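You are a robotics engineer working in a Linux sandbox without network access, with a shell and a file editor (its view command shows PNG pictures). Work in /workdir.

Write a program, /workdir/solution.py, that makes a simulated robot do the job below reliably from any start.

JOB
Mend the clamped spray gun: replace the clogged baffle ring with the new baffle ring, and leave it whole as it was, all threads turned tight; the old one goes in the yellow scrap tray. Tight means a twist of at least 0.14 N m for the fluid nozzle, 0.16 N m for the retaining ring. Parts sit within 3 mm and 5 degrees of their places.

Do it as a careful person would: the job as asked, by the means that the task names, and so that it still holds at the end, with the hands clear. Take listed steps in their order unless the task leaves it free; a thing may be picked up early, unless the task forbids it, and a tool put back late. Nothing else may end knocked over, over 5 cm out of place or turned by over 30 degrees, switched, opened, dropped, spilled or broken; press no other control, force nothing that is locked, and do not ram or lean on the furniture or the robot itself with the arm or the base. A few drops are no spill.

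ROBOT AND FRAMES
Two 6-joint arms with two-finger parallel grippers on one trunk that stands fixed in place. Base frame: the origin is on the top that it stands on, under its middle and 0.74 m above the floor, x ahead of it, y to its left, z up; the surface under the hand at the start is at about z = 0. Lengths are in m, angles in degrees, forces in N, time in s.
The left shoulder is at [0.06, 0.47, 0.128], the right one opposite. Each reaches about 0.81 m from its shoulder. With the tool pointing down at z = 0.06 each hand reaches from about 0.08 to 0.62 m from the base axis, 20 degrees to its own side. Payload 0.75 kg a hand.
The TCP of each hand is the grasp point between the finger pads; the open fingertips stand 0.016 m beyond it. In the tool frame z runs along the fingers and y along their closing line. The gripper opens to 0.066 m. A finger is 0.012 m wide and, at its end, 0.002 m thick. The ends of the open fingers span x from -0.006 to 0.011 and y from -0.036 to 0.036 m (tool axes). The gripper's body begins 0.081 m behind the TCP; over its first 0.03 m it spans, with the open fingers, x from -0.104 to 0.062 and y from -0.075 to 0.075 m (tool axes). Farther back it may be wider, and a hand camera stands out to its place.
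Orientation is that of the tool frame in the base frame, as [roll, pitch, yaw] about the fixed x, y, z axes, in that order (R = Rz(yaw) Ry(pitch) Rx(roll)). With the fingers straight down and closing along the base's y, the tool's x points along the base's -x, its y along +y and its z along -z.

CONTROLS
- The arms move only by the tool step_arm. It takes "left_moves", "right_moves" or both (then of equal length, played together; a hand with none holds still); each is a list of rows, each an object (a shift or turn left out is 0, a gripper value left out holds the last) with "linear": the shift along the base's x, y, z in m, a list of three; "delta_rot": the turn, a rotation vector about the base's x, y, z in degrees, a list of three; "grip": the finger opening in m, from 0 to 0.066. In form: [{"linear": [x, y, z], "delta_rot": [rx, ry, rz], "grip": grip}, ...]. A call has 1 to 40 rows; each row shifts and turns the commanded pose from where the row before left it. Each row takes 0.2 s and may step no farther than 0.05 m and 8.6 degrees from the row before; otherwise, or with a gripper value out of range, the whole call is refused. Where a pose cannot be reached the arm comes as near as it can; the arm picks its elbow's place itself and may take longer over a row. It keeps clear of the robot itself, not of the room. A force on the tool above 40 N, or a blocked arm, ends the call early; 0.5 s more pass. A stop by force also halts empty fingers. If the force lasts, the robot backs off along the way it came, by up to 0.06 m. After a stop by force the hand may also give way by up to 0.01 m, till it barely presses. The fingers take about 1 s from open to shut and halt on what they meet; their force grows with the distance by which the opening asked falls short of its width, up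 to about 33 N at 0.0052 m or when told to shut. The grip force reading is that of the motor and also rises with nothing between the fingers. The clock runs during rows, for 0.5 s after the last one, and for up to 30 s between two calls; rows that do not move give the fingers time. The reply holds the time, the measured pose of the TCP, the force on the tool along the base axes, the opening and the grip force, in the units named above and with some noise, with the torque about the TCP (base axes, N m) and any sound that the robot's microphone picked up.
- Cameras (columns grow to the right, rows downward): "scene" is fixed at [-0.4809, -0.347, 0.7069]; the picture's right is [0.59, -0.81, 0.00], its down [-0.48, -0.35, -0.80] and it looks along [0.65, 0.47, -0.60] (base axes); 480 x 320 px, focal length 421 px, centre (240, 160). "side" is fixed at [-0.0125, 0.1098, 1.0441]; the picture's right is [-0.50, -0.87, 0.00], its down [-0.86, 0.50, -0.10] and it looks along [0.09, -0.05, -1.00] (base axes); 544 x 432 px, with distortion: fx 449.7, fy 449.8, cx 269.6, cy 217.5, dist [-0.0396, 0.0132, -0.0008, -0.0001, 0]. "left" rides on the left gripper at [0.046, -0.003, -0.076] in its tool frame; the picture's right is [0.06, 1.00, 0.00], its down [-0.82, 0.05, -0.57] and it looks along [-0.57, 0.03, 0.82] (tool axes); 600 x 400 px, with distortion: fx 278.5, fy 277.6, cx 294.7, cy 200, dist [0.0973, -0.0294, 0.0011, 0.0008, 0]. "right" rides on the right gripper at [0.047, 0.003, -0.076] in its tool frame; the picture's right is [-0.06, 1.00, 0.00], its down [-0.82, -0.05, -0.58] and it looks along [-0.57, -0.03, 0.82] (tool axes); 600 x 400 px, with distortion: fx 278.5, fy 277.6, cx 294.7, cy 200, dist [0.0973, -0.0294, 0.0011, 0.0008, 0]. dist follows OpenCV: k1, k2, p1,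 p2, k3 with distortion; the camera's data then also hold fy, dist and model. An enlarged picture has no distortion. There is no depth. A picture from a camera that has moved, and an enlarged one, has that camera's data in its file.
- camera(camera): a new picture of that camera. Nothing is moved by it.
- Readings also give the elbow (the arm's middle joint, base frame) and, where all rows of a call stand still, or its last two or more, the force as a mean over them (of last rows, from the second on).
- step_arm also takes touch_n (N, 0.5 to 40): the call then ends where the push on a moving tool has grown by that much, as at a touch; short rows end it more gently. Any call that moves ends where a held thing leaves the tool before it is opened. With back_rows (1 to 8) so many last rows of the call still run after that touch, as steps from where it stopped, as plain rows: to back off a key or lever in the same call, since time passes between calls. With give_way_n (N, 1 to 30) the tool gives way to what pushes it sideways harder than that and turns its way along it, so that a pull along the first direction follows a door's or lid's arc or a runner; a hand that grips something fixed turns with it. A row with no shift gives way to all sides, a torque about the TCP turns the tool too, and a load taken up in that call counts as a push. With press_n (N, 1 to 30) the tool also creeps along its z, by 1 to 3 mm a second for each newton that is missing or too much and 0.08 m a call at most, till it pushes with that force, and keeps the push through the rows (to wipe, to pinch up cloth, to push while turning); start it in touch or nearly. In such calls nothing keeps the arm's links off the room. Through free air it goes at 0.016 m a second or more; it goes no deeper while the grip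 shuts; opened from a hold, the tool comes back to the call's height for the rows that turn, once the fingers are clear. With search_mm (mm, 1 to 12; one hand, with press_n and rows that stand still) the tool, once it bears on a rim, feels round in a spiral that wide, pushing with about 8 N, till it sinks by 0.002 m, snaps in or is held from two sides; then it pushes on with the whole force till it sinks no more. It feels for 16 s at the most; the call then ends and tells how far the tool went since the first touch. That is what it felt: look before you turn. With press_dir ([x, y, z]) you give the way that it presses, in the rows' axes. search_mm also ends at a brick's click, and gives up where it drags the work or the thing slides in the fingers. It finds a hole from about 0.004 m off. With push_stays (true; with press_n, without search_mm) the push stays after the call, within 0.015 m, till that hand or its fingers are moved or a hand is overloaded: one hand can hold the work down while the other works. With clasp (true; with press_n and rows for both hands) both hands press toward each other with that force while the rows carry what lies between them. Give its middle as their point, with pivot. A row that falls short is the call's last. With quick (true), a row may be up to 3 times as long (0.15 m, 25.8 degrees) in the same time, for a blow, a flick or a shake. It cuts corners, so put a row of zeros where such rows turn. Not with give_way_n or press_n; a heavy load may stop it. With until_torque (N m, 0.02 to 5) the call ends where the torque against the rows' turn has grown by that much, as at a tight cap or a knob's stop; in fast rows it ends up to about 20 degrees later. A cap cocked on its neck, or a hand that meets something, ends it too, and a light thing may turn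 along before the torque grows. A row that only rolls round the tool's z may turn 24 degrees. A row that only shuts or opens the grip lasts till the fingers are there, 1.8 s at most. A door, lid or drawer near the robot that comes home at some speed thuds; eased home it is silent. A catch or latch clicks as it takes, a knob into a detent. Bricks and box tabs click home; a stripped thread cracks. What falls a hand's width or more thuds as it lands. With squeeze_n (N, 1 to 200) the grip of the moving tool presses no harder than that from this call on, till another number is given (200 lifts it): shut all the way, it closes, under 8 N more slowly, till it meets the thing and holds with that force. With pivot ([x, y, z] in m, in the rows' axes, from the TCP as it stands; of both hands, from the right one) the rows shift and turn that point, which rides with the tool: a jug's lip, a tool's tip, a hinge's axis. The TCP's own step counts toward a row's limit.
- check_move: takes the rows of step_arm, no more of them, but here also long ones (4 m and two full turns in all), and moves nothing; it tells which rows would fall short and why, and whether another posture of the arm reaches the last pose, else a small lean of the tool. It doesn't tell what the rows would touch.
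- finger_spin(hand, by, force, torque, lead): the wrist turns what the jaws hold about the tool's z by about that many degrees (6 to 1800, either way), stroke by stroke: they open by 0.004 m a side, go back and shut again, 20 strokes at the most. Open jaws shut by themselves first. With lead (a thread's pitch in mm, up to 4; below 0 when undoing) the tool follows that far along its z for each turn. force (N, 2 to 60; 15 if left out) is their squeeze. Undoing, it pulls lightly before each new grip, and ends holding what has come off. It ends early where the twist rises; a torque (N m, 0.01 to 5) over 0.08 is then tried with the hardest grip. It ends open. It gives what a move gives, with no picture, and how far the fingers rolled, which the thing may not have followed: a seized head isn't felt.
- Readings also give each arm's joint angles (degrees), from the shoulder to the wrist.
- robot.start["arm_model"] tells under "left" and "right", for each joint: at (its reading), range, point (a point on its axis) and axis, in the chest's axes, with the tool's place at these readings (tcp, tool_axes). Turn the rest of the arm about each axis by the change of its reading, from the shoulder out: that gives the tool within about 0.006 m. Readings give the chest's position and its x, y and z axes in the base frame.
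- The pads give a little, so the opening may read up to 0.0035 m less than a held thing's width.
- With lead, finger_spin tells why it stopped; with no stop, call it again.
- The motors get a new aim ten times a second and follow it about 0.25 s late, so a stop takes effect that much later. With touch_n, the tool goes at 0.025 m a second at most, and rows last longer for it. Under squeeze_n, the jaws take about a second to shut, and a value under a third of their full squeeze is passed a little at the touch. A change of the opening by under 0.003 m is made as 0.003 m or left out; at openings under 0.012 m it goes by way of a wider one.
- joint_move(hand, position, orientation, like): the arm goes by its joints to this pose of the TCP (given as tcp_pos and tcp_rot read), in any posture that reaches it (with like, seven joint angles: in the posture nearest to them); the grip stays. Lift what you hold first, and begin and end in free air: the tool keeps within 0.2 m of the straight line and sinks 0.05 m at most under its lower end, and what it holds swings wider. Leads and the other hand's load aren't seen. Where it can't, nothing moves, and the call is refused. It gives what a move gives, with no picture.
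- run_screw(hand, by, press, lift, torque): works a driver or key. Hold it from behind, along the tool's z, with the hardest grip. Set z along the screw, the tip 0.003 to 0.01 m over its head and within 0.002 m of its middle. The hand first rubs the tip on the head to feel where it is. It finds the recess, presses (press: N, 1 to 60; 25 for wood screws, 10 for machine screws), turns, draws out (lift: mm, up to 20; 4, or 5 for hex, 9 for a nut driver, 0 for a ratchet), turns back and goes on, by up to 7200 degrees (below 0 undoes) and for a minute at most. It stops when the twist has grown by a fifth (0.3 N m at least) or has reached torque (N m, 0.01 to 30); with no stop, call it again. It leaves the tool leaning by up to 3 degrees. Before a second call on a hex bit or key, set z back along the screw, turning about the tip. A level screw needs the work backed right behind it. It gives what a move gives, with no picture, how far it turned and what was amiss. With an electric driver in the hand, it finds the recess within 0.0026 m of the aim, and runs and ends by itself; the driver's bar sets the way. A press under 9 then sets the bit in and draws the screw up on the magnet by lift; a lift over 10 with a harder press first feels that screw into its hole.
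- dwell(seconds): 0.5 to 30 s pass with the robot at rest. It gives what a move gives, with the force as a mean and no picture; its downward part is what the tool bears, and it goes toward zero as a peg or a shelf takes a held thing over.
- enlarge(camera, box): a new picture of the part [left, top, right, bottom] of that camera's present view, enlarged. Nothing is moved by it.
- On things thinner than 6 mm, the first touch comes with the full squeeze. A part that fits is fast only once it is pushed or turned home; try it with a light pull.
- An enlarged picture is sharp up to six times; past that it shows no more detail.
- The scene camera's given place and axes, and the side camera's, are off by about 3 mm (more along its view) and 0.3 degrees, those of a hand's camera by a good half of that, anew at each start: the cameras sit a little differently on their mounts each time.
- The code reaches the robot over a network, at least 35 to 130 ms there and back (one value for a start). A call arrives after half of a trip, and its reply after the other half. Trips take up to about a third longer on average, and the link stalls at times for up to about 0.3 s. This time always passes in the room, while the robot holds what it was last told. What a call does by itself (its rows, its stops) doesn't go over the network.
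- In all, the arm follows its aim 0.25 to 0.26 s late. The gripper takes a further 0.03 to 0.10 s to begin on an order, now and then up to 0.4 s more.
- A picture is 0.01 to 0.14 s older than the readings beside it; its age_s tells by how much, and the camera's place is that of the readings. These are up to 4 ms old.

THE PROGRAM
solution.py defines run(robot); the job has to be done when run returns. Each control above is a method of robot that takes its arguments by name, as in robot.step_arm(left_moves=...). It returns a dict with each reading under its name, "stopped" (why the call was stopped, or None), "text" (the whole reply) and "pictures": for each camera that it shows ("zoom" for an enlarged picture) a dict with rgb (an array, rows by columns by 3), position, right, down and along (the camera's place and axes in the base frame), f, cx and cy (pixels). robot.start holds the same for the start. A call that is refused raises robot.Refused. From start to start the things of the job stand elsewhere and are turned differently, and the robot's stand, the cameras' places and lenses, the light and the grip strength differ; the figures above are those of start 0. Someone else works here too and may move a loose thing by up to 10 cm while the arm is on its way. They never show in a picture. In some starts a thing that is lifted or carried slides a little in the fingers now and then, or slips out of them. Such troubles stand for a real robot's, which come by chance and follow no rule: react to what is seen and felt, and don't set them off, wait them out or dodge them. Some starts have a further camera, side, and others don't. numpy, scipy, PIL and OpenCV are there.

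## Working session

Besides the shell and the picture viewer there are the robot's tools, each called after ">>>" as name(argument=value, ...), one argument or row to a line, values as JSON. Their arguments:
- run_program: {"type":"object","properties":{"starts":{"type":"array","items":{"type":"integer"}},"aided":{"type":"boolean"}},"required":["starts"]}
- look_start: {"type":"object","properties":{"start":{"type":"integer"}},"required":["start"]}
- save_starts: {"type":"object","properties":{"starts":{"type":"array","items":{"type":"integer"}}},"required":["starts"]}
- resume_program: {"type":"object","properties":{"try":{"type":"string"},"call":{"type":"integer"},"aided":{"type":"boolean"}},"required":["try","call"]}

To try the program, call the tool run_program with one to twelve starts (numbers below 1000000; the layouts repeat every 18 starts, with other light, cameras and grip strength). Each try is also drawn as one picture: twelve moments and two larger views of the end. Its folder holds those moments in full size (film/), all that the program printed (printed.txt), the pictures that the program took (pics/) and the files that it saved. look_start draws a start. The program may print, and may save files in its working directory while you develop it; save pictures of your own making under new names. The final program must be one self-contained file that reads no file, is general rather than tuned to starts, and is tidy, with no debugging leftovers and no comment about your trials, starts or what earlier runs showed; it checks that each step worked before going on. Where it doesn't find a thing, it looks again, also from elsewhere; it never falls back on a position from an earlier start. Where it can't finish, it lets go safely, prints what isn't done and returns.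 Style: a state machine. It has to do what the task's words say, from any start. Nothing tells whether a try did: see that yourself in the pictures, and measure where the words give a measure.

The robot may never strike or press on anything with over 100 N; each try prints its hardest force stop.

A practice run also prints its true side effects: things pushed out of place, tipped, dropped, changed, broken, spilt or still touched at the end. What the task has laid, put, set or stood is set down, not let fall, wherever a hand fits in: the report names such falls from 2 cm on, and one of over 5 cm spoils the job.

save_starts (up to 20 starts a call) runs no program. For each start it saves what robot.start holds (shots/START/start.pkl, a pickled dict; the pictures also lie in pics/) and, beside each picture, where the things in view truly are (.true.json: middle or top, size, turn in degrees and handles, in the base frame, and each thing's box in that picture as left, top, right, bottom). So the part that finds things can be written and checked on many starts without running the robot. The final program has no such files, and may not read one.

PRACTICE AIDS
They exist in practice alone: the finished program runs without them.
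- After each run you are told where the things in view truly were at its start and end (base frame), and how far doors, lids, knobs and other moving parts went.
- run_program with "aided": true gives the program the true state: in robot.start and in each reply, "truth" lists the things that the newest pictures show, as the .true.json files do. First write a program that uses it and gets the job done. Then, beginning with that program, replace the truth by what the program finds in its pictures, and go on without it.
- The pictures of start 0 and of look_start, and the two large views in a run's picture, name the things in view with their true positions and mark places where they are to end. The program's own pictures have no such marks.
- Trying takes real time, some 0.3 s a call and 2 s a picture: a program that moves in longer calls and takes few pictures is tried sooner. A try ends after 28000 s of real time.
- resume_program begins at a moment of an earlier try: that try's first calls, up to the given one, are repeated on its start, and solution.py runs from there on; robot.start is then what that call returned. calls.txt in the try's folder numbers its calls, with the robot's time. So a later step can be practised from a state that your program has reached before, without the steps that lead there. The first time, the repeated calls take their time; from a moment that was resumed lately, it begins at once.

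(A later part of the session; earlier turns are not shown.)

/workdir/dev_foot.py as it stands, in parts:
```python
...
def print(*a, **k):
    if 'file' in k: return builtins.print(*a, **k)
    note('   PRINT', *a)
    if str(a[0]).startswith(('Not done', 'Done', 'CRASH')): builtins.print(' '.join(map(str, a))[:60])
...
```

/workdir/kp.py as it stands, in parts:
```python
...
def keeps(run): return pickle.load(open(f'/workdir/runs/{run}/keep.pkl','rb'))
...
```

```bash
cd /workdir && awk '/BEGIN_STEP.*clogged baffle/{f=1} f' runs/019_start11/notes.txt | cut -c1-200 | head -90
```

```text
BEGIN_STEP t 336 call 243 pic 50 clogged baffle ring/put in the scrap tray p [128.1 196.3  76.6] yaw 178
LOCATE t 343 call 244 pic 50 clogged baffle ring/put in the scrap tray p [ 231.3 -312.   317. ] yaw 5
   fit  clogged baffle ring [125.3  -9.6 130.3] tilt 0.3 yaw 135.3 sup 0.83 views 1 pic 51 TRUE [129. -10.] z 130 tilt 0 yaw -90.0
PICK t 348 call 246 pic 51 clogged baffle ring/put in the scrap tray p [124.2 -11.4 190.7] yaw 80
   settle 0 [ 0.6 -0.3 -0.7] [-0.1 -0.  -0.2] 
   fit  clogged baffle ring [125.1  -9.4 130. ] tilt 0.7 yaw 135.3 sup 0.71 views 1 pic 52 TRUE [129. -10.] z 130 tilt 0 yaw -90.0
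   mv miss [-0.5 -0.2  0.7] F [0.1, 2.0, 2.5] open 48.1
   settle 6 [-0.3 -0.2  0.6] [ 0.   0.3 -0.1] 
LIFT t 357 call 257 pic 52 clogged baffle ring/put in the scrap tray p [124.2  -9.6 149.3] yaw 80
   mv miss [-0.2 -0.6 -1.3] F [0.1, -0.4, -3.1] open 30.0
   fit  clogged baffle ring [125.7 -10.2 139.9] tilt 0.1 yaw 136.3 sup 0.75 views 1 pic 53 TRUE [129. -11.] z 140 tilt 0 yaw -89.0
CARRY t 359 call 259 pic 53 clogged baffle ring/put in the scrap tray p [124.  -10.2 159.3] yaw 80
FIND_PLACE t 363 call 261 pic 54 clogged baffle ring/put in the scrap tray p [  52.3 -266.5  204.2] yaw 94
   PRINT Setback: the place for the clogged baffle ring had to be sought again
RECOVER t 383 call 269 pic 58 clogged baffle ring/put in the scrap tray p [ 131.  -158.8  240.3] yaw -70
   mv miss [0.1 0.4 0.1] F [-1.2, -5.5, -1.7] open 30.0
CARRY t 384 call 270 pic 58 clogged baffle ring/put in the scrap tray p [ 131.  -158.4  240.5] yaw -70
FIND_PLACE t 391 call 272 pic 59 clogged baffle ring/put in the scrap tray p [  53.9 -261.6  203.8] yaw 94
   PRINT Setback: the place for the clogged baffle ring had to be sought again
RECOVER t 410 call 280 pic 63 clogged baffle ring/put in the scrap tray p [ 131.  -159.6  239.8] yaw -50
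   mv miss [ 0.2  0.8 -0.6] F [-1.3, -4.4, -3.1] open 30.0
CARRY t 411 call 281 pic 63 clogged baffle ring/put in the scrap tray p [ 131.3 -158.8  239.3] yaw -50
FIND_PLACE t 417 call 283 pic 64 clogged baffle ring/put in the scrap tray p [  51.  -261.6  203.4] yaw 94
   PRINT Setback: the right arm cannot reach [ 0.1 -0.2  0.2]
RECOVER t 429 call 289 pic 67 clogged baffle ring/put in the scrap tray p [ 201.  -210.   249.4] yaw 130
   mv miss [-0.  -0.1 -0.1] F [2.0, 5.3, 2.8] open 30.0
CARRY t 430 call 290 pic 67 clogged baffle ring/put in the scrap tray p [ 201.  -210.1  249.4] yaw 130
FIND_PLACE t 434 call 292 pic 68 clogged baffle ring/put in the scrap tray p [  51.7 -260.8  204.2] yaw 94
   PRINT Setback: the place for the clogged baffle ring had to be sought again
RECOVER t 454 call 300 pic 72 clogged baffle ring/put in the scrap tray p [ 131.6 -159.   242.9] yaw -70
   mv miss [ 0.1  0.3 -0.5] F [-0.9, -3.8, -1.3] open 30.0
CARRY t 455 call 301 pic 72 clogged baffle ring/put in the scrap tray p [ 131.7 -158.7  242.4] yaw -70
FIND_PLACE t 461 call 303 pic 73 clogged baffle ring/put in the scrap tray p [  52.7 -262.   204.2] yaw 93
   PRINT Setback: the place for the clogged baffle ring had to be sought again
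RECOVER t 480 call 311 pic 77 clogged baffle ring/put in the scrap tray p [ 129.5 -158.1  240.8] yaw -50
   mv miss [0.  0.2 0.1] F [-0.7, -4.1, -1.7] open 30.0
CARRY t 481 call 312 pic 77 clogged baffle ring/put in the scrap tray p [ 129.6 -157.9  240.8] yaw -50
FIND_PLACE t 487 call 314 pic 78 clogged baffle ring/put in the scrap tray p [  50.9 -261.5  203.1] yaw 94
   PRINT Setback: the right arm cannot reach [ 0.1 -0.2  0.2]
RECOVER t 500 call 320 pic 81 clogged baffle ring/put in the scrap tray p [ 201.4 -210.2  248.8] yaw 130
   mv miss [-0.  -0.  -0.1] F [2.7, 4.4, 2.2] open 30.0
CARRY t 501 call 321 pic 81 clogged baffle ring/put in the scrap tray p [ 201.4 -210.2  248.7] yaw 130
FIND_PLACE t 505 call 323 pic 82 clogged baffle ring/put in the scrap tray p [  52.7 -260.2  203.7] yaw 94
   PRINT Setback: the place for the clogged baffle ring had to be sought again
RECOVER t 525 call 331 pic 86 clogged baffle ring/put in the scrap tray p [ 131.4 -159.8  241.1] yaw -70
   mv miss [0.  0.3 0.4] F [-0.8, -4.8, -2.1] open 30.0
CARRY t 526 call 332 pic 86 clogged baffle ring/put in the scrap tray p [ 131.5 -159.5  241.4] yaw -70
FIND_PLACE t 532 call 334 pic 87 clogged baffle ring/put in the scrap tray p [  53.4 -263.2  204.4] yaw 94
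   PRINT Setback: the place for the clogged baffle ring had to be sought again
RECOVER t 552 call 342 pic 91 clogged baffle ring/put in the scrap tray p [ 130.5 -159.7  240.4] yaw -50
   mv miss [0.1 0.5 0.4] F [-0.1, -5.5, -2.8] open 30.0
CARRY t 553 call 343 pic 91 clogged baffle ring/put in the scrap tray p [ 130.5 -159.3  240.8] yaw -50
FIND_PLACE t 558 call 345 pic 92 clogged baffle ring/put in the scrap tray p [  52.2 -262.8  202.6] yaw 94
   PRINT Setback: the right arm cannot reach [ 0.1 -0.2  0.2]
GIVE_UP t 572 call 351 pic 95 clogged baffle ring/put in the scrap tray p [ 201.2 -208.8  248.7] yaw 130
   PRINT Not done: clogged baffle ring not put in the scrap tray; new baffle ring not fitted; fluid nozzle not fitted; air cap not fitted; retaining ring not fitted
CARRY t 572 call 351 pic 95 clogged baffle ring/laid aside p [ 201.2 -208.8  248.7] yaw 130
   fit  clogged baffle ring [  44.5 -132.6   37.3] tilt 0.9 yaw -133.3 sup 0.69 views 1 pic 97 TRUE [  49. -134.] z 37 tilt 1 yaw 1.0
LOWER t 606 call 355 pic 97 clogged baffle ring/laid aside p [  43.3 -134.2   57. ] yaw 169
   settle 8 [ 0.3 -0.5  0.1] [-0.1  0.1 -0.1] 
   mv miss [-0.2  0.  -0.4] F [0.6, 0.5, 3.1] open 30.0
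   mv miss [-0.3 -0.   0.2] F [-0.2, 0.5, 8.8] open 30.0
   mv miss [-0.1  0.4  1.6] F [-0.8, 0.5, 17.2] open 30.0
   mv miss [-0.2  0.9 -1.4] F [0.1, 0.2, -4.5] open 48.1
END 632.5 374
```

```bash
cd /workdir && ls runs/019_start11/pics | sed -n '50,58p'; ls runs/019_start0/pics | sed -n '66,76p'; cat montage.py | head -30; cut -c1-170 runs/019_start1/notes.txt | awk '/BEGIN_STEP.*new baffle/{f=1} f' | grep -v "settle\|mv miss" | head -120
```

```text
055_right.png
057_right.json
057_right.png
060_right.json
060_right.png
062_right.json
062_right.png
064_right.json
064_right.png
076_zoom.png
090_zoom.json
090_zoom.png
103_zoom.json
103_zoom.png
115_zoom.json
115_zoom.png
126_zoom.json
126_zoom.png
129_left.json
129_left.png
import sys, cv2, numpy as np
def montage(files, out, cols=3, w=None):
    ims=[cv2.imread(f) for f in files]
    if w: ims=[cv2.resize(i,(w,int(i.shape[0]*w/i.shape[1])),interpolation=cv2.INTER_AREA) for i in ims]
    H=max(i.shape[0] for i in ims); W=max(i.shape[1] for i in ims)
    rows=(len(ims)+cols-1)//cols
    M=np.zeros((rows*H,cols*W,3),np.uint8)
    for k,(i,f) in enumerate(zip(ims,files)):
        i=i.copy(); cv2.putText(i,f.split('/')[-1][:-4],(4,16),0,0.5,(0,0,255),1)
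        M[k//cols*H:k//cols*H+i.shape[0],k%cols*W:k%cols*W+i.shape[1]]=i
    cv2.imwrite(out,M)
if __name__=='__main__':
    montage(sys.argv[4:],sys.argv[1],int(sys.argv[2]),int(sys.argv[3]) or None)
BEGIN_STEP t 359 call 246 pic 59 new baffle ring/fitted p [ 100.7 -237.4   56.7] yaw 87
LOCATE t 364 call 247 pic 59 new baffle ring/fitted p [200.1 268.2 271.1] yaw 0
   fit  new baffle ring [ 70.4 293.   11.7] tilt 0.4 yaw 30.7 sup 0.95 views 1 pic 60 TRUE [ 67. 295.] z 12 tilt 0 yaw -15.0
PICK t 370 call 249 pic 60 new baffle ring/fitted p [ 71.9 285.1  66. ] yaw -89
   fit  new baffle ring [ 70.3 292.8  11.9] tilt 0.1 yaw 30.8 sup 0.97 views 1 pic 61 TRUE [ 67. 295.] z 12 tilt 0 yaw -15.0
LIFT t 378 call 256 pic 61 new baffle ring/fitted p [ 69.1 290.6  29.9] yaw -120
   fit  new baffle ring [ 70.7 291.6  36.9] tilt 0.3 yaw 30.5 sup 0.91 views 1 pic 62 TRUE [ 67. 293.] z 37 tilt 0 yaw -15.0
CARRY t 380 call 258 pic 62 new baffle ring/fitted p [ 69.3 289.9  55. ] yaw -120
   fit  new baffle ring [129.9  41.3 145.8] tilt 0.2 yaw 90.1 sup 0.80 views 1 pic 63 TRUE [125.  42.] z 146 tilt 0 yaw 45.0
LOWER t 386 call 260 pic 63 new baffle ring/fitted p [130.6  39.3 164.4] yaw -60
VERIFY t 396 call 268 pic 63 new baffle ring/fitted p [139.5  33.3 184.5] yaw -60
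   fit  new baffle ring [134.   41.1 129.7] tilt 2.6 yaw 89.8 sup 0.89 views 1 pic 64 TRUE [129.  42.] z 130 tilt 0 yaw 45.0
   PRINT The new baffle ring does not sit right yet.
PICK t 396 call 269 pic 64 new baffle ring/fitted p [139.5  33.3 184.5] yaw -60
   fit  new baffle ring [133.8  41.2 130.1] tilt 0.3 yaw 89.9 sup 0.93 views 1 pic 65 TRUE [129.  42.] z 130 tilt 0 yaw 45.0
LIFT t 405 call 278 pic 65 new baffle ring/fitted p [133.3  41.7 149.8] yaw -80
   fit  new baffle ring [133.4  42.  141. ] tilt 0.4 yaw 92.0 sup 0.91 views 1 pic 66 TRUE [129.  43.] z 141 tilt 0 yaw 47.0
CARRY t 406 call 280 pic 66 new baffle ring/fitted p [133.4  41.9 160.1] yaw -80
   fit  new baffle ring [134.2  41.5 146.3] tilt 0.7 yaw 90.5 sup 0.89 views 1 pic 67 TRUE [130.  43.] z 146 tilt 1 yaw 45.0
LOWER t 408 call 282 pic 67 new baffle ring/fitted p [133.9  41.3 166. ] yaw -82
VERIFY t 428 call 301 pic 67 new baffle ring/fitted p [132.9  42.1 184.3] yaw -82
   fit  new baffle ring [133.5  40.6 130.1] tilt 0.3 yaw 90.1 sup 0.92 views 1 pic 68 TRUE [129.  42.] z 130 tilt 0 yaw 45.0
BEGIN_STEP t 428 call 302 pic 68 fluid nozzle/fitted p [132.9  42.1 184.3] yaw -82
LOCATE t 428 call 302 pic 68 fluid nozzle/fitted p [132.9  42.1 184.3] yaw -82
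   fit  fluid nozzle [ 52.2 227.8  12.7] tilt 0.3 yaw -75.0 sup 0.79 views 1 pic 69 TRUE [ 49. 230.] z 13 tilt 0 yaw -32.0
PICK t 432 call 304 pic 69 fluid nozzle/fitted p [ 53.3 231.   82.5] yaw -40
   fit  fluid nozzle [ 52.2 227.7  12.9] tilt 0.4 yaw -75.0 sup 0.78 views 1 pic 70 TRUE [ 49. 230.] z 13 tilt 0 yaw -32.0
LIFT t 444 call 317 pic 70 fluid nozzle/fitted p [ 51.7 228.1  46.6] yaw -40
   fit  fluid nozzle [ 52.2 228.1  36.2] tilt 0.3 yaw -75.2 sup 0.79 views 1 pic 71 TRUE [ 49. 230.] z 37 tilt 1 yaw -32.0
CARRY t 446 call 319 pic 71 fluid nozzle/fitted p [ 51.6 228.5  70.5] yaw -40
   fit  fluid nozzle [133.4  39.6 154.8] tilt 0.2 yaw -120.1 sup 0.80 views 1 pic 72 TRUE [129.  40.] z 155 tilt 0 yaw -77.0
LOWER t 451 call 321 pic 72 fluid nozzle/fitted p [133.4  40.  189.3] yaw -85
   PRINT Setback: the fluid nozzle does not go down: it stays 7.4 mm high
RECOVER t 462 call 331 pic 72 fluid nozzle/fitted p [133.6  39.3 168.6] yaw -85
CARRY t 465 call 332 pic 72 fluid nozzle/fitted p [133.2  38.3 201.2] yaw -85
   fit  fluid nozzle [133.9  38.9 153.8] tilt 0.4 yaw -120.1 sup 0.83 views 1 pic 73 TRUE [129.  40.] z 154 tilt 1 yaw -77.0
LOWER t 466 call 334 pic 73 fluid nozzle/fitted p [133.4  39.1 188.4] yaw -85
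VERIFY t 480 call 346 pic 73 fluid nozzle/fitted p [133.3  41.4 195.3] yaw -85
   fit  fluid nozzle [133.3  41.5 127.6] tilt 0.0 yaw -120.0 sup 0.78 views 1 pic 74 TRUE [129.  42.] z 128 tilt 0 yaw -76.0
   PRINT The fluid nozzle does not sit right yet.
PICK t 480 call 347 pic 74 fluid nozzle/fitted p [133.3  41.4 195.3] yaw -85
   fit  fluid nozzle [133.4  41.  127.4] tilt 0.3 yaw -120.0 sup 0.73 views 1 pic 75 TRUE [129.  42.] z 128 tilt 0 yaw -76.0
LIFT t 489 call 356 pic 75 fluid nozzle/fitted p [133.2  41.2 160.4] yaw -80
   fit  fluid nozzle [133.5  40.4 143.8] tilt 0.4 yaw -120.0 sup 0.80 views 1 pic 76 TRUE [129.  41.] z 144 tilt 1 yaw -76.0
CARRY t 491 call 358 pic 76 fluid nozzle/fitted p [133.3  40.4 177.4] yaw -80
   fit  fluid nozzle [134.1  39.4 152.1] tilt 0.0 yaw -120.1 sup 0.78 views 1 pic 77 TRUE [130.  40.] z 152 tilt 0 yaw -76.0
LOWER t 493 call 360 pic 77 fluid nozzle/fitted p [133.9  39.4 185.7] yaw -80
VERIFY t 508 call 373 pic 77 fluid nozzle/fitted p [135.2  40.6 194.5] yaw -80
   fit  fluid nozzle [133.4  41.1 127.8] tilt 0.2 yaw -120.0 sup 0.78 views 1 pic 78 TRUE [129.  42.] z 128 tilt 0 yaw -75.0
TIGHTEN t 508 call 374 pic 78 fluid nozzle/fitted p [135.2  40.6 194.5] yaw -80
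0.05 0.10 0.05 0.01 0.07 0.01 0.04 0.07 0.02    fit  fluid nozzle [133.3  41.1 127. ] tilt 0.1 yaw -120.0 sup 0.84 views 1 pic 79 TRUE [129.  42.] z 127 tilt 0 yaw -27.0
0.05 0.06 0.03 0.06 0.00 0.02 0.00 0.03    fit  fluid nozzle [133.3  41.1 125.9] tilt 0.1 yaw -120.0 sup 0.85 views 1 pic 80 TRUE [129.  42.] z 126 tilt 0 yaw 20.0
0.05 0.04 0.05 0.07 -0.03 0.04 0.08 0.04 0.03 0.01 0.03 0.02 0.04 0.01    fit  fluid nozzle [133.4  40.8 125.1] tilt 0.2 yaw -120.0 sup 0.81 views 1 pic 81 TRUE [129.  42
0.02 0.06 0.05 0.00 0.06 0.04 0.01 0.05 0.07 0.04 0.04 0.05 0.06 0.09 0.17 0.30 0.24    fit  fluid nozzle [133.5  41.2 124.6] tilt 0.1 yaw 90.1 sup 0.78 views 1 pic 82 TR
BEGIN_STEP t 610 call 463 pic 82 air cap/fitted p [133.7  41.5 191.9] yaw -91
LOCATE t 610 call 463 pic 82 air cap/fitted p [133.7  41.5 191.9] yaw -91
   fit  air cap [ 10.7 146.3  -0.7] tilt 0.2 yaw 75.9 sup 0.80 views 1 pic 83 TRUE [  7. 148.] z 0 tilt 0 yaw -105.0
PICK t 615 call 465 pic 83 air cap/fitted p [ 11.6 148.3  56.1] yaw -150
   fit  air cap [ 10.8 146.4  -0.4] tilt 0.2 yaw 75.8 sup 0.78 views 1 pic 84 TRUE [  7. 148.] z 0 tilt 0 yaw -105.0
LIFT t 622 call 472 pic 84 air cap/fitted p [ 10.8 146.6  22.2] yaw -150
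   fit  air cap [ 10.9 147.9  23.2] tilt 0.4 yaw 76.7 sup 0.69 views 1 pic 85 TRUE [  7. 150.] z 24 tilt 0 yaw -105.0
CARRY t 624 call 474 pic 85 air cap/fitted p [ 11.  148.3  46. ] yaw -150
   fit  air cap [133.8  38.3 176.5] tilt 0.2 yaw -90.1 sup 0.69 views 1 pic 86 TRUE [129.  39.] z 177 tilt 0 yaw 88.0
LOWER t 632 call 476 pic 86 air cap/fitted p [132.9  38.4 199.4] yaw 43
   PRINT Setback: the air cap does not go down: it stays 9.0 mm high
RECOVER t 640 call 482 pic 86 air cap/fitted p [134.3  38.8 171.4] yaw 44
CARRY t 643 call 483 pic 86 air cap/fitted p [133.3  38.1 200.9] yaw 43
   fit  air cap [133.2  39.8 172.4] tilt 3.1 yaw 88.9 sup 0.65 views 1 pic 87 TRUE [128.  40.] z 172 tilt 3 yaw 88.0
LOWER t 644 call 485 pic 87 air cap/fitted p [132.3  38.8 194.6] yaw 43
   PRINT Setback: the air cap does not go down: it stays 8.7 mm high
RECOVER t 660 call 494 pic 87 air cap/fitted p [135.1  39.6 170.3] yaw -136
CARRY t 662 call 495 pic 87 air cap/fitted p [135.5  39.  202.4] yaw -136
   fit  air cap [133.4  40.1 170.4] tilt 1.8 yaw 91.0 sup 0.65 views 1 pic 88 TRUE [128.  41.] z 170 tilt 2 yaw 89.0
LOWER t 669 call 497 pic 88 air cap/fitted p [132.9  40.9 192. ] yaw 44
VERIFY t 686 call 513 pic 88 air cap/fitted p [134.6  41.1 192.7] yaw 44
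   fit  air cap [133.2  41.5 139.8] tilt 0.3 yaw -92.0 sup 0.71 views 1 pic 89 TRUE [129.  42.] z 140 tilt 0 yaw 87.0
   PRINT The air cap does not sit right yet.
PICK t 686 call 514 pic 89 air cap/fitted p [134.6  41.1 192.7] yaw 44
   fit  air cap [133.2  41.  139.5] tilt 0.2 yaw 87.1 sup 0.82 views 1 pic 90 TRUE [129.  42.] z 140 tilt 0 yaw 87.0
LIFT t 697 call 521 pic 90 air cap/fitted p [132.8  40.5 161.7] yaw -80
   fit  air cap [132.8  41.  164.5] tilt 1.2 yaw -93.9 sup 0.68 views 1 pic 91 TRUE [128.  42.] z 165 tilt 1 yaw 87.0
CARRY t 699 call 523 pic 91 air cap/fitted p [132.8  40.8 186. ] yaw -80
   fit  air cap [132.7  39.9 170.7] tilt 0.4 yaw -89.8 sup 0.68 views 1 pic 92 TRUE [128.  41.] z 171 tilt 1 yaw 91.0
LOWER t 701 call 525 pic 92 air cap/fitted p [132.4  39.4 192.6] yaw -76
   PRINT Setback: the air cap does not go down: it stays 9.2 mm high
RECOVER t 711 call 533 pic 92 air cap/fitted p [133.2  38.  170.5] yaw -76
CARRY t 713 call 534 pic 92 air cap/fitted p [133.1  37.5 201.2] yaw -76
   fit  air cap [132.2  38.6 176.8] tilt 2.0 yaw -90.1 sup 0.62 views 1 pic 93 TRUE [127.  39.] z 177 tilt 2 yaw 90.0
LOWER t 715 call 536 pic 93 air cap/fitted p [131.8  38.2 198.5] yaw -76
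VERIFY t 733 call 552 pic 93 air cap/fitted p [132.5  42.5 194.8] yaw -76
   fit  air cap [133.5  41.  139.5] tilt 0.3 yaw -88.9 sup 0.81 views 1 pic 94 TRUE [129.  42.] z 140 tilt 0 yaw 91.0
BEGIN_STEP t 733 call 553 pic 94 retaining ring/fitted p [132.5  42.5 194.8] yaw -76
LOCATE t 733 call 553 pic 94 retaining ring/fitted p [132.5  42.5 194.8] yaw -76
   fit  retaining ring [ -4.8 235.2  11.1] tilt 0.1 yaw 180.0 sup 0.94 views 1 pic 95 TRUE [ -8. 238.] z 12 tilt 0 yaw -134.0
PICK t 737 call 555 pic 95 retaining ring/fitted p [ -2.7 237.1  64.8] yaw -140
   fit  retaining ring [ -4.9 235.6  11.2] tilt 0.2 yaw 180.0 sup 0.87 views 1 pic 96 TRUE [ -8. 238.] z 12 tilt 0 yaw -134.0
LIFT t 748 call 566 pic 96 retaining ring/fitted p [ -4.8 236.   30. ] yaw -140
   fit  retaining ring [ -4.2 236.7  35.5] tilt 0.3 yaw -179.8 sup 0.81 views 1 pic 97 TRUE [ -7. 239.] z 36 tilt 0 yaw -134.0
CARRY t 750 call 568 pic 97 retaining ring/fitted p [ -4.3 236.7  54.2] yaw -140
   fit  retaining ring [129.2  39.9 194.1] tilt 1.5 yaw -120.2 sup 0.79 views 1 pic 98 TRUE [125.  42.] z 194 tilt 1 yaw -74.0
LOWER t 754 call 570 pic 98 retaining ring/fitted p [129.1  41.2 212.9] yaw -80
VERIFY t 780 call 591 pic 98 retaining ring/fitted p [132.7  41.8 180.5] yaw -80
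   fit  retaining ring [133.6  41.2 128.1] tilt 0.2 yaw -120.0 sup 0.59 views 1 pic 99 TRUE [129.  42.] z 129 tilt 0 yaw -72.0
   PRINT The retaining ring does not sit right yet.
PICK t 780 call 592 pic 99 retaining ring/fitted p [132.7  41.8 180.5] yaw -80
   fit  retaining ring [133.4  41.  128. ] tilt 0.2 yaw -120.0 sup 0.53 views 1 pic 100 TRUE [129.  42.] z 129 tilt 0 yaw -72.0
LIFT t 787 call 599 pic 100 retaining ring/fitted p [133.2  40.9 149.2] yaw -80
   fit  retaining ring [133.2  41.9 178.6] tilt 0.2 yaw -119.9 sup 0.81 views 1 pic 101 TRUE [129.  43.] z 179 tilt 0 yaw -72.0
CARRY t 791 call 601 pic 101 retaining ring/fitted p [132.9  41.8 199.3] yaw -80
   fit  retaining ring [132.   40.8 187.9] tilt 0.3 yaw -120.0 sup 0.82 views 1 pic 102 TRUE [127.  42.] z 188 tilt 0 yaw -72.0
LOWER t 792 call 603 pic 102 retaining ring/fitted p [132.   40.4 208.9] yaw -80
VERIFY t 812 call 617 pic 102 retaining ring/fitted p [134.6  42.  186.7] yaw -80
   fit  retaining ring [133.3  41.3 128.1] tilt 0.1 yaw -120.0 sup 0.61 views 1 pic 103 TRUE [129.  42.] z 129 tilt 0 yaw -71.0
   PRINT The retaining ring does not sit right yet.
PICK t 812 call 618 pic 103 retaining ring/fitted p [134.6  42.  186.7] yaw -80
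   fit  retaining ring [133.4  41.  127.9] tilt 0.3 yaw -120.0 sup 0.57 views 1 pic 104 TRUE [129.  42.] z 129 tilt 0 yaw -71.0
LIFT t 820 call 625 pic 104 retaining ring/fitted p [133.1  42.  147.2] yaw -80
   fit  retaining ring [133.8  43.  178.8] tilt 0.3 yaw -119.8 sup 0.81 views 1 pic 105 TRUE [129.  44.] z 179 tilt 0 yaw -71.0
CARRY t 823 call 627 pic 105 retaining ring/fitted p [133.6  43.7 197.5] yaw -80
   fit  retaining ring [133.6  40.8 186.1] tilt 0.2 yaw -119.9 sup 0.79 views 1 pic 106 TRUE [129.  42.] z 187 tilt 0 yaw -71.0
```

```bash
cd /workdir && cut -c1-150 runs/019_start1/notes.txt | awk '/BEGIN_STEP.*new baffle/{exit} {print}' | grep -v "settle" | sed -n '8,110p' | sed 's/views 1 //; s/tilt /t/g; s/ yaw / y/g'
```

```text
   fit new baffle ring None views 6 pic 25 TRUE [ 67. 294.] z 12 t0 y-15.0
STUDY t 71 call 55 pic 25 retaining ring/laid aside p [198.4 268.8 272. ] y-2
   fit  retaining ring [134.2  39.5 122.7] t0.5 y-0.0 sup 0.59 pic 26 TRUE [129.  40.] z 124 t0 y-90.0
   fit  air cap [134.   39.4 139. ] t0.5 y91.0 sup 0.64 pic 26 TRUE [129.  40.] z 140 t0 y-90.0
   fit  retaining ring [133.6  39.1 123.5] t0.3 y0.0 sup 0.60 pic 27 TRUE [129.  40.] z 124 t0 y-90.0
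   fit  air cap [133.4  38.9 139.5] t0.7 y90.1 sup 0.64 pic 27 TRUE [129.  40.] z 140 t0 y-90.0
   fit  retaining ring [133.4  39.3 123.4] t0.2 y0.0 sup 0.58 pic 28 TRUE [129.  40.] z 124 t0 y-90.0
   fit  air cap [133.4  39.4 139.4] t0.4 y90.0 sup 0.56 pic 28 TRUE [129.  40.] z 140 t0 y-90.0
BEGIN_STEP t 98 call 61 pic 28 retaining ring/laid aside p [133.6  37.9 193.4] y140
LOCATE t 98 call 61 pic 28 retaining ring/laid aside p [133.6  37.9 193.4] y140
   fit  retaining ring [133.8  39.3 123.5] t0.1 y90.1 sup 0.57 pic 29 TRUE [129.  40.] z 124 t0 y-90.0
UNSCREW t 100 call 63 pic 29 retaining ring/laid aside p [133.6  38.7 178.4] y121
   mv miss [ 0.3 -0.3  0.8] F [0.4, -0.7, 2.8] open 58.1
   mv miss [-0.1  0.5 -3.9] F [0.4, 1.5, -19.5] open 41.3
   fit  retaining ring [133.5  39.3 124.8] t0.4 y90.1 sup 0.50 pic 30 TRUE [129.  40.] z 126 t0 y-135.0
   mv miss [ 0.8  0.4 -0.1] F [0.5, -4.2, 1.6] open 58.4
   mv miss [-0.2  1.6 -5.8] F [0.7, 1.9, -25.7] open 40.3
   fit  retaining ring [133.3  41.  126.1] t0.3 y90.1 sup 0.54 pic 31 TRUE [129.  42.] z 127 t0 y-179.0
   mv miss [0.4 1.1 0.1] F [0.2, -3.5, 1.2] open 58.1
   mv miss [-0.   0.1 -5.4] F [0.3, 0.9, -18.0] open 41.3
   fit  retaining ring [133.2  41.2 127.3] t0.5 y90.1 sup 0.62 pic 32 TRUE [129.  42.] z 128 t0 y136.0
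   mv miss [-0.2 -0.4 -0.1] F [0.0, -1.5, 1.6] open 58.4
   mv miss [ 0.2 -0.8  0.4] F [-0.1, 0.0, -4.4] open 40.3
LIFT t 162 call 104 pic 32 retaining ring/laid aside p [132.6  38.1 154.3] y78
   mv miss [ 0.1 -0.2  0.5] F [-0.2, -0.3, -2.9] open 40.3
   fit  retaining ring [133.9  40.2 178.5] t1.0 y45.6 sup 0.79 pic 33 TRUE [129.  40.] z 179 t1 y91.0
CARRY t 165 call 106 pic 33 retaining ring/laid aside p [132.7  37.9 197.4] y77
   fit  retaining ring [ -3.7 235.9  49.7] t0.4 y179.9 sup 0.90 pic 35 TRUE [ -7. 238.] z 50 t0 y-135.0
LOWER t 175 call 110 pic 35 retaining ring/laid aside p [ -2.1 237.1  69.8] y-148
   mv miss [-0.7 -1.6 -0.8] F [0.2, -0.8, 2.4] open 40.3
   mv miss [-0.7 -0.9 -0.4] F [0.6, 2.5, 0.4] open 40.3
   mv miss [-0.4 -0.  -0.1] F [-1.3, -0.3, 8.8] open 40.3
VERIFY t 186 call 118 pic 35 retaining ring/laid aside p [ -4.  235.2  66. ] y-148
   fit  retaining ring [ -4.6 235.5  11.1] t0.2 y180.0 sup 0.95 pic 36 TRUE [ -8. 238.] z 12 t0 y-134.0
BEGIN_STEP t 186 call 119 pic 36 air cap/laid aside p [ -4.  235.2  66. ] y-148
LOCATE t 186 call 119 pic 36 air cap/laid aside p [ -4.  235.2  66. ] y-148
   fit  air cap [133.3  40.6 139.3] t0.3 y91.0 sup 0.78 pic 37 TRUE [129.  42.] z 140 t0 y-89.0
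PICK t 191 call 121 pic 37 air cap/laid aside p [134.1  39.3 201.8] y-79
   fit  air cap [133.5  40.7 139.7] t0.3 y91.9 sup 0.78 pic 38 TRUE [129.  42.] z 140 t0 y-89.0
   mv miss [-0.1  0.4 -0.4] F [-0.4, -1.1, 2.4] open 44.1
LIFT t 196 call 126 pic 38 air cap/laid aside p [133.   40.7 161.1] y-80
   mv miss [ 0.1 -0.1 -1.9] F [0.8, -0.5, -3.7] open 26.6
   fit  air cap [133.7  40.  164.4] t0.8 y-88.7 sup 0.69 pic 39 TRUE [129.  41.] z 165 t1 y-88.0
CARRY t 198 call 128 pic 39 air cap/laid aside p [133.2  40.6 186. ] y-79
   fit  air cap [ 10.9 147.8  37. ] t0.3 y74.1 sup 0.69 pic 41 TRUE [  7. 150.] z 37 t0 y-105.0
LOWER t 204 call 132 pic 41 air cap/laid aside p [ 10.5 148.2  59. ] y-96
   PRINT Setback: the left arm cannot reach [0.  0.1 0. ]
RECOVER t 204 call 132 pic 41 air cap/laid aside p [ 10.5 148.2  59. ] y-96
   mv miss [-0.4 -1.7 -0.4] F [-0.9, -0.2, -4.1] open 26.6
CARRY t 207 call 133 pic 41 air cap/laid aside p [ 10.1 146.5  93.5] y-96
   fit  air cap [ 13.  150.   36.7] t0.1 y75.9 sup 0.66 pic 43 TRUE [  9. 152.] z 37 t0 y-104.0
LOWER t 211 call 137 pic 43 air cap/laid aside p [ 12.6 150.1  58.7] y-95
   mv miss [-0.2  0.2 -0.6] F [0.2, 0.2, 3.4] open 26.6
   mv miss [ 0.5 -0.2 -0.4] F [0.5, 2.9, 1.4] open 26.6
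   mv miss [-0.6 -1.7  0.6] F [-0.2, 1.8, 1.3] open 26.6
VERIFY t 222 call 146 pic 43 air cap/laid aside p [ 11.1 146.9  56.2] y-96
   fit  air cap [ 10.8 146.2  -0.5] t0.0 y75.0 sup 0.77 pic 44 TRUE [  7. 148.] z 0 t0 y-105.0
BEGIN_STEP t 222 call 147 pic 44 fluid nozzle/stood in the socket p [ 11.1 146.9  56.2] y-96
LOCATE t 222 call 147 pic 44 fluid nozzle/stood in the socket p [ 11.1 146.9  56.2] y-96
   fit  fluid nozzle [133.5  40.7 124.7] t0.2 y90.1 sup 0.74 pic 45 TRUE [129.  42.] z 125 t0 y-90.0
UNSCREW t 231 call 149 pic 45 fluid nozzle/stood in the socket p [134.1  38.7 196.5] y122
   mv miss [ 0.6  0.  -0.3] F [0.7, -1.0, 2.1] open 35.3
   mv miss [-0.   0.  -5.9] F [0.0, 1.0, -23.6] open 18.9
   fit  fluid nozzle [133.4  40.5 125.7] t0.1 y90.1 sup 0.77 pic 46 TRUE [129.  42.] z 126 t0 y-135.0
   mv miss [-1.   0.1 -0.4] F [-0.2, -6.0, 1.0] open 35.7
   mv miss [-0.   0.5 -5.5] F [-0.5, 2.1, -25.0] open 18.9
   fit  fluid nozzle [133.6  41.1 126.6] t0.1 y90.1 sup 0.80 pic 47 TRUE [129.  42.] z 127 t0 y179.0
   mv miss [-0.2 -0.4  0.5] F [-0.5, 0.5, 0.2] open 35.7
   mv miss [-0.  -0.1 -5.7] F [-0.7, 3.2, -19.4] open 18.9
   fit  fluid nozzle [133.2  41.  127.3] t0.1 y90.1 sup 0.83 pic 48 TRUE [129.  42.] z 128 t0 y134.0
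   mv miss [ 0.1 -0.8 -1.3] F [0.9, -7.9, 0.5] open 35.7
   mv miss [ 1.6 -0.5  0. ] F [-0.9, 1.4, -3.4] open 18.9
LIFT t 296 call 195 pic 48 fluid nozzle/stood in the socket p [134.5  39.5 168.1] y78
   mv miss [-0.   0.3 -0.4] F [-0.4, -0.3, -4.7] open 18.9
   fit  fluid nozzle [134.8  41.4 145.2] t1.0 y45.9 sup 0.84 pic 49 TRUE [130.  42.] z 145 t1 y89.0
CARRY t 298 call 197 pic 49 fluid nozzle/stood in the socket p [134.5  39.9 179.4] y78
   fit  parts board [ 52.7 228.4  11.9] t0.3 y-13.1 sup 0.96 pic 50 
   fit  fluid nozzle [ 55.9 229.8  59.8] t0.3 y-74.8 sup 0.73 pic 51 TRUE [ 52. 232.] z 60 t0 y-32.0
LOWER t 304 call 200 pic 51 fluid nozzle/stood in the socket p [ 54.3 230.8  95.2] y-43
   mv miss [-0.4  0.7 -0.5] F [0.7, -0.2, 3.3] open 18.9
   mv miss [-0.1  0.1 -0.7] F [-0.2, -0.8, 2.9] open 18.9
   mv miss [-0.   0.5 -0.7] F [0.1, -0.8, 3.0] open 18.9
   mv miss [-0.   0.6 -0.6] F [1.1, -1.1, 3.1] open 18.9
   mv miss [-0.1 -0.2  0.2] F [0.1, 2.7, 1.0] open 18.9
VERIFY t 320 call 214 pic 51 fluid nozzle/stood in the socket p [ 51.1 229.3  81.9] y-43
   fit  fluid nozzle [ 52.2 227.9  13.3] t0.2 y-75.0 sup 0.79 pic 52 TRUE [ 49. 230.] z 13 t0 y-32.0
BEGIN_STEP t 320 call 215 pic 52 clogged baffle ring/put in the scrap tray p [ 51.1 229.3  81.9] y-43
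LOCATE t 324 call 216 pic 52 clogged baffle ring/put in the scrap tray p [ 238.6 -307.   321. ] y2
   fit  clogged baffle ring [134.   42.5 130.2] t0.4 y90.7 sup 0.86 pic 53 TRUE [129.  42.] z 130 t0 y-90.0
   fit  clogged baffle ring [134.1  42.5 130.1] t0.5 y90.6 sup 0.84 pic 54 TRUE [129.  42.] z 130 t0 y-90.0
PICK t 329 call 220 pic 54 clogged baffle ring/put in the scrap tray p [134.8  43.  186.2] y80
   fit  clogged baffle ring [134.1  42.7 129.8] t0.5 y90.6 sup 0.76 pic 55 TRUE [129.  42.] z 130 t0 y-90.0
   mv miss [0.3 1.2 0.3] F [1.1, 11.9, 2.0] open 47.9
LIFT t 341 call 232 pic 55 clogged baffle ring/put in the scrap tray p [132.7  43.5 147.9] y79
   mv miss [ 0.5  0.3 -2. ] F [-1.4, -9.1, -3.5] open 30.1
   fit  clogged baffle ring [134.7  43.4 139.6] t1.0 y97.9 sup 0.75 pic 56 TRUE [129.  43.] z 140 t1 y-83.0
CARRY t 342 call 234 pic 56 clogged baffle ring/put in the scrap tray p [133.2  43.7 157.5] y79
   fit  clogged baffle ring [ 100.7 -241.6   38.9] t0.2 y104.8 sup 0.77 pic 58 TRUE [  95. -242.] z 39 t1 y-76.0
LOWER t 348 call 238 pic 58 clogged baffle ring/put in the scrap tray p [  99.2 -240.9   57.4] y86
   mv miss [-0.2  0.7  0.2] F [-1.7, 1.3, 2.7] open 30.1
   mv miss [-0.2  0.5 -0.4] F [-1.8, 1.9, 4.7] open 30.1
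   mv miss [-0.1  0.7  1.1] F [-1.0, -0.6, 14.0] open 30.1
VERIFY t 359 call 245 pic 58 clogged baffle ring/put in the scrap tray p [ 100.7 -237.4   56.7] y87
```

```bash
cd /workdir && python3 montage.py view/a.png 2 480 runs/019_start11/pics/261_right.png runs/019_start11/pics/272_right.png runs/019_start1/pics/236_right.png runs/019_start0/pics/$(ls runs/019_start0/pics | grep right.png | tail -1); ls runs/019_start1/pics | grep right.png | tail -2
```

```text
064_right.png
270_right.png[ WARN:0@0.007] global loadsave.cpp:275 findDecoder imread_('runs/019_start11/pics/261_right.png'): can't open/read file: check file path/integrity
[ WARN:0@0.008] global loadsave.cpp:275 findDecoder imread_('runs/019_start11/pics/272_right.png'): can't open/read file: check file path/integrity
[ WARN:0@0.008] global loadsave.cpp:275 findDecoder imread_('runs/019_start1/pics/236_right.png'): can't open/read file: check file path/integrity
Traceback (most recent call last):
  File "/workdir/montage.py", line 13, in <module>
    montage(sys.argv[4:],sys.argv[1],int(sys.argv[2]),int(sys.argv[3]) or None)
    ~~~~~~~^^^^^^^^^^^^^^^^^^^^^^^^^^^^^^^^^^^^^^^^^^^^^^^^^^^^^^^^^^^^^^^^^^^^
  File "/workdir/montage.py", line 4, in montage
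    if w: ims=[cv2.resize(i,(w,int(i.shape[0]*w/i.shape[1])),interpolation=cv2.INTER_AREA) for i in ims]
                                   ^^^^^^^
AttributeError: 'NoneType' object has no attribute 'shape'
```

View /workdir/view/a.png

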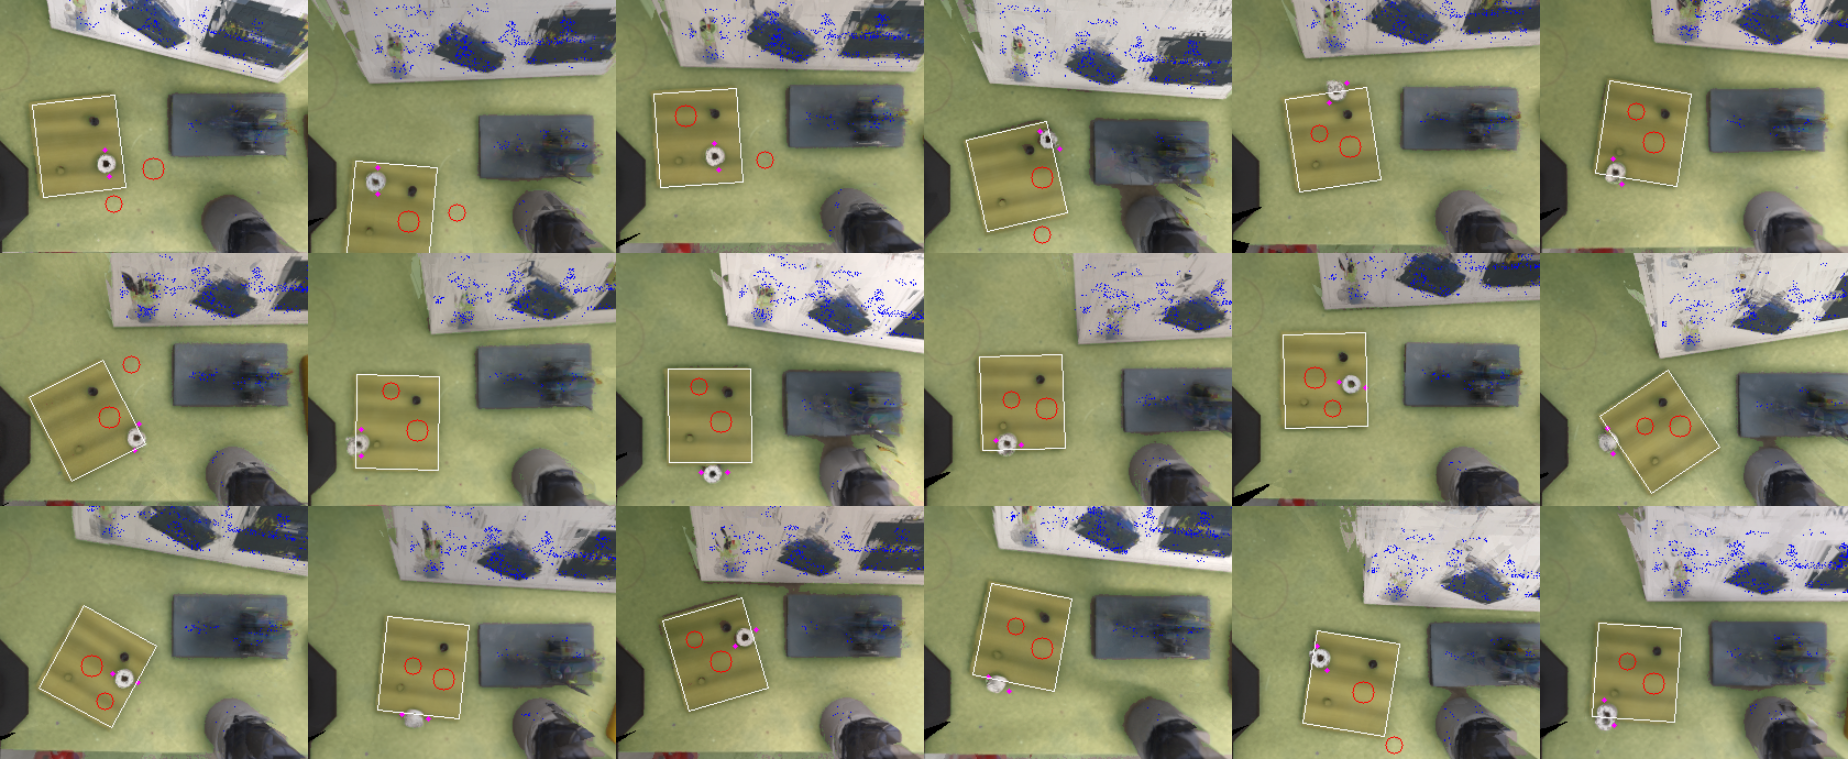

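```bash
cd /workdir && ls runs/019_start11/pics | grep png | tr '\n' ' '; f=$(ls runs/019_start11/pics/*right.png | awk -F/ '$4+0>255' | head -3); python3 montage.py view/a.png 2 420 $f runs/019_start0/pics/270_right.png
```

```text
000_left.png 000_right.png 000_scene.png 000_side.png 006_left.png 008_left.png 010_left.png 013_left.png 015_left.png 018_left.png 020_left.png 022_left.png 025_left.png 027_left.png 030_left.png 032_left.png 035_left.png 037_left.png 039_left.png 042_left.png 045_right.png 048_right.png 050_right.png 053_right.png 055_right.png 057_right.png 060_right.png 062_right.png 064_right.png 069_zoom.png 071_zoom.png 074_zoom.png 076_zoom.png 092_zoom.png 114_zoom.png 133_zoom.png 143_zoom.png 146_left.png 148_zoom.png 168_zoom.png 171_zoom.png 174_zoom.png 184_zoom.png 186_left.png 188_zoom.png 198_zoom.png 201_zoom.png 218_zoom.png 232_zoom.png 246_zoom.png 257_zoom.png 261_zoom.png 262_zoom.png 277_zoom.png 280_zoom.png 282_zoom.png 294_zoom.png 296_right.png 298_right.png 300_right.png 303_right.png 305_right.png 308_right.png 310_right.png 313_right.png 315_right.png 317_right.png 320_right.png 323_right.png 325_right.png 327_right.png 330_right.png 332_right.png 334_right.png 337_right.png 339_right.png 342_right.png 344_right.png 346_right.png 349_right.png 351_right.png 354_right.png 356_right.png 358_right.png 361_right.png 364_right.png 366_right.png 368_right.png 370_right.png 372_right.png 376_right.png 378_right.png 380_right.png 382_right.png 384_right.png 387_right.png 390_right.png 392_right.png 394_right.png 397_right.png 399_zoom.png [ WARN:0@0.027] global loadsave.cpp:275 findDecoder imread_('runs/019_start0/pics/270_right.png'): can't open/read file: check file path/integrity
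Traceback (most recent call last):
  File "/workdir/montage.py", line 13, in <module>
    montage(sys.argv[4:],sys.argv[1],int(sys.argv[2]),int(sys.argv[3]) or None)
    ~~~~~~~^^^^^^^^^^^^^^^^^^^^^^^^^^^^^^^^^^^^^^^^^^^^^^^^^^^^^^^^^^^^^^^^^^^^
  File "/workdir/montage.py", line 4, in montage
    if w: ims=[cv2.resize(i,(w,int(i.shape[0]*w/i.shape[1])),interpolation=cv2.INTER_AREA) for i in ims]
                                   ^^^^^^^
AttributeError: 'NoneType' object has no attribute 'shape'
```

View /workdir/view/a.png

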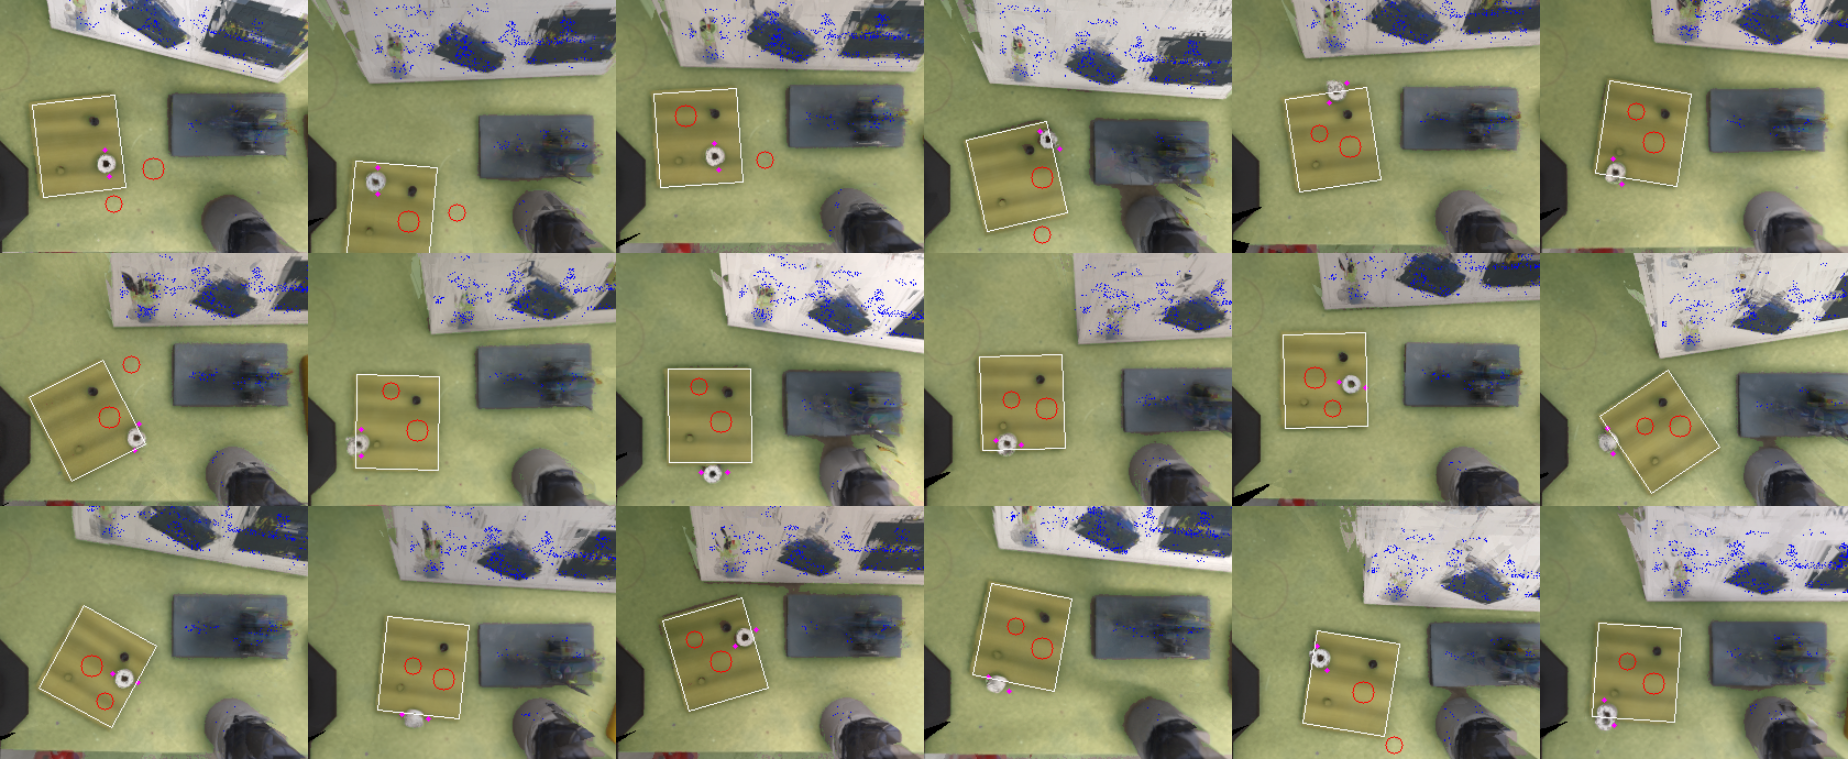

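```bash
cd /workdir && rm view/a.png; python3 montage.py view/a.png 2 420 runs/019_start11/pics/296_right.png runs/019_start11/pics/308_right.png && sed -n '1,3p;250,262p' runs/019_start11/calls.txt | cut -c1-100; python3 - <<'E'
import cv2,numpy as np
from kp import *
k=[k for k in keeps('019_start11') if k['name'].startswith('clogged')][0]; print(k['top'])
im=cv2.imread('/workdir/runs/019_start11/pics/296_right.png')[...,::-1]
for x,y in ((300,60),(300,100),(250,100),(350,120),(200,140),(400,140),(300,150)): print(x,y,im[y-2:y+3,x-2:x+3].mean((0,1)).round(),((im[y-2:y+3,x-2:x+3].mean((0,1))+2)/k['top']).round(2))
E
```

```text
1 0.8 s joint_move
2 3.6 s step_arm
3 4.3 s joint_move
250 351.7 s step_arm
251 352.5 s step_arm
252 353.2 s step_arm
253 354.0 s step_arm
254 354.8 s step_arm
255 355.5 s step_arm
256 356.3 s step_arm
257 357.4 s step_arm
258 358.8 s step_arm
259 358.9 s enlarge
260 363.1 s step_arm
261 363.1 s camera
262 367.6 s step_arm
[178. 157. 127.]
300 60 [171. 148. 125.] [0.97 0.96 1.  ]
300 100 [250. 214.  68.] [1.41 1.38 0.55]
250 100 [150. 113.  20.] [0.86 0.73 0.18]
350 120 [251. 217.  69.] [1.42 1.39 0.56]
200 140 [190. 166. 120.] [1.08 1.07 0.96]
400 140 [208. 178. 148.] [1.18 1.14 1.18]
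300 150 [255. 241. 106.] [1.44 1.55 0.85]
```

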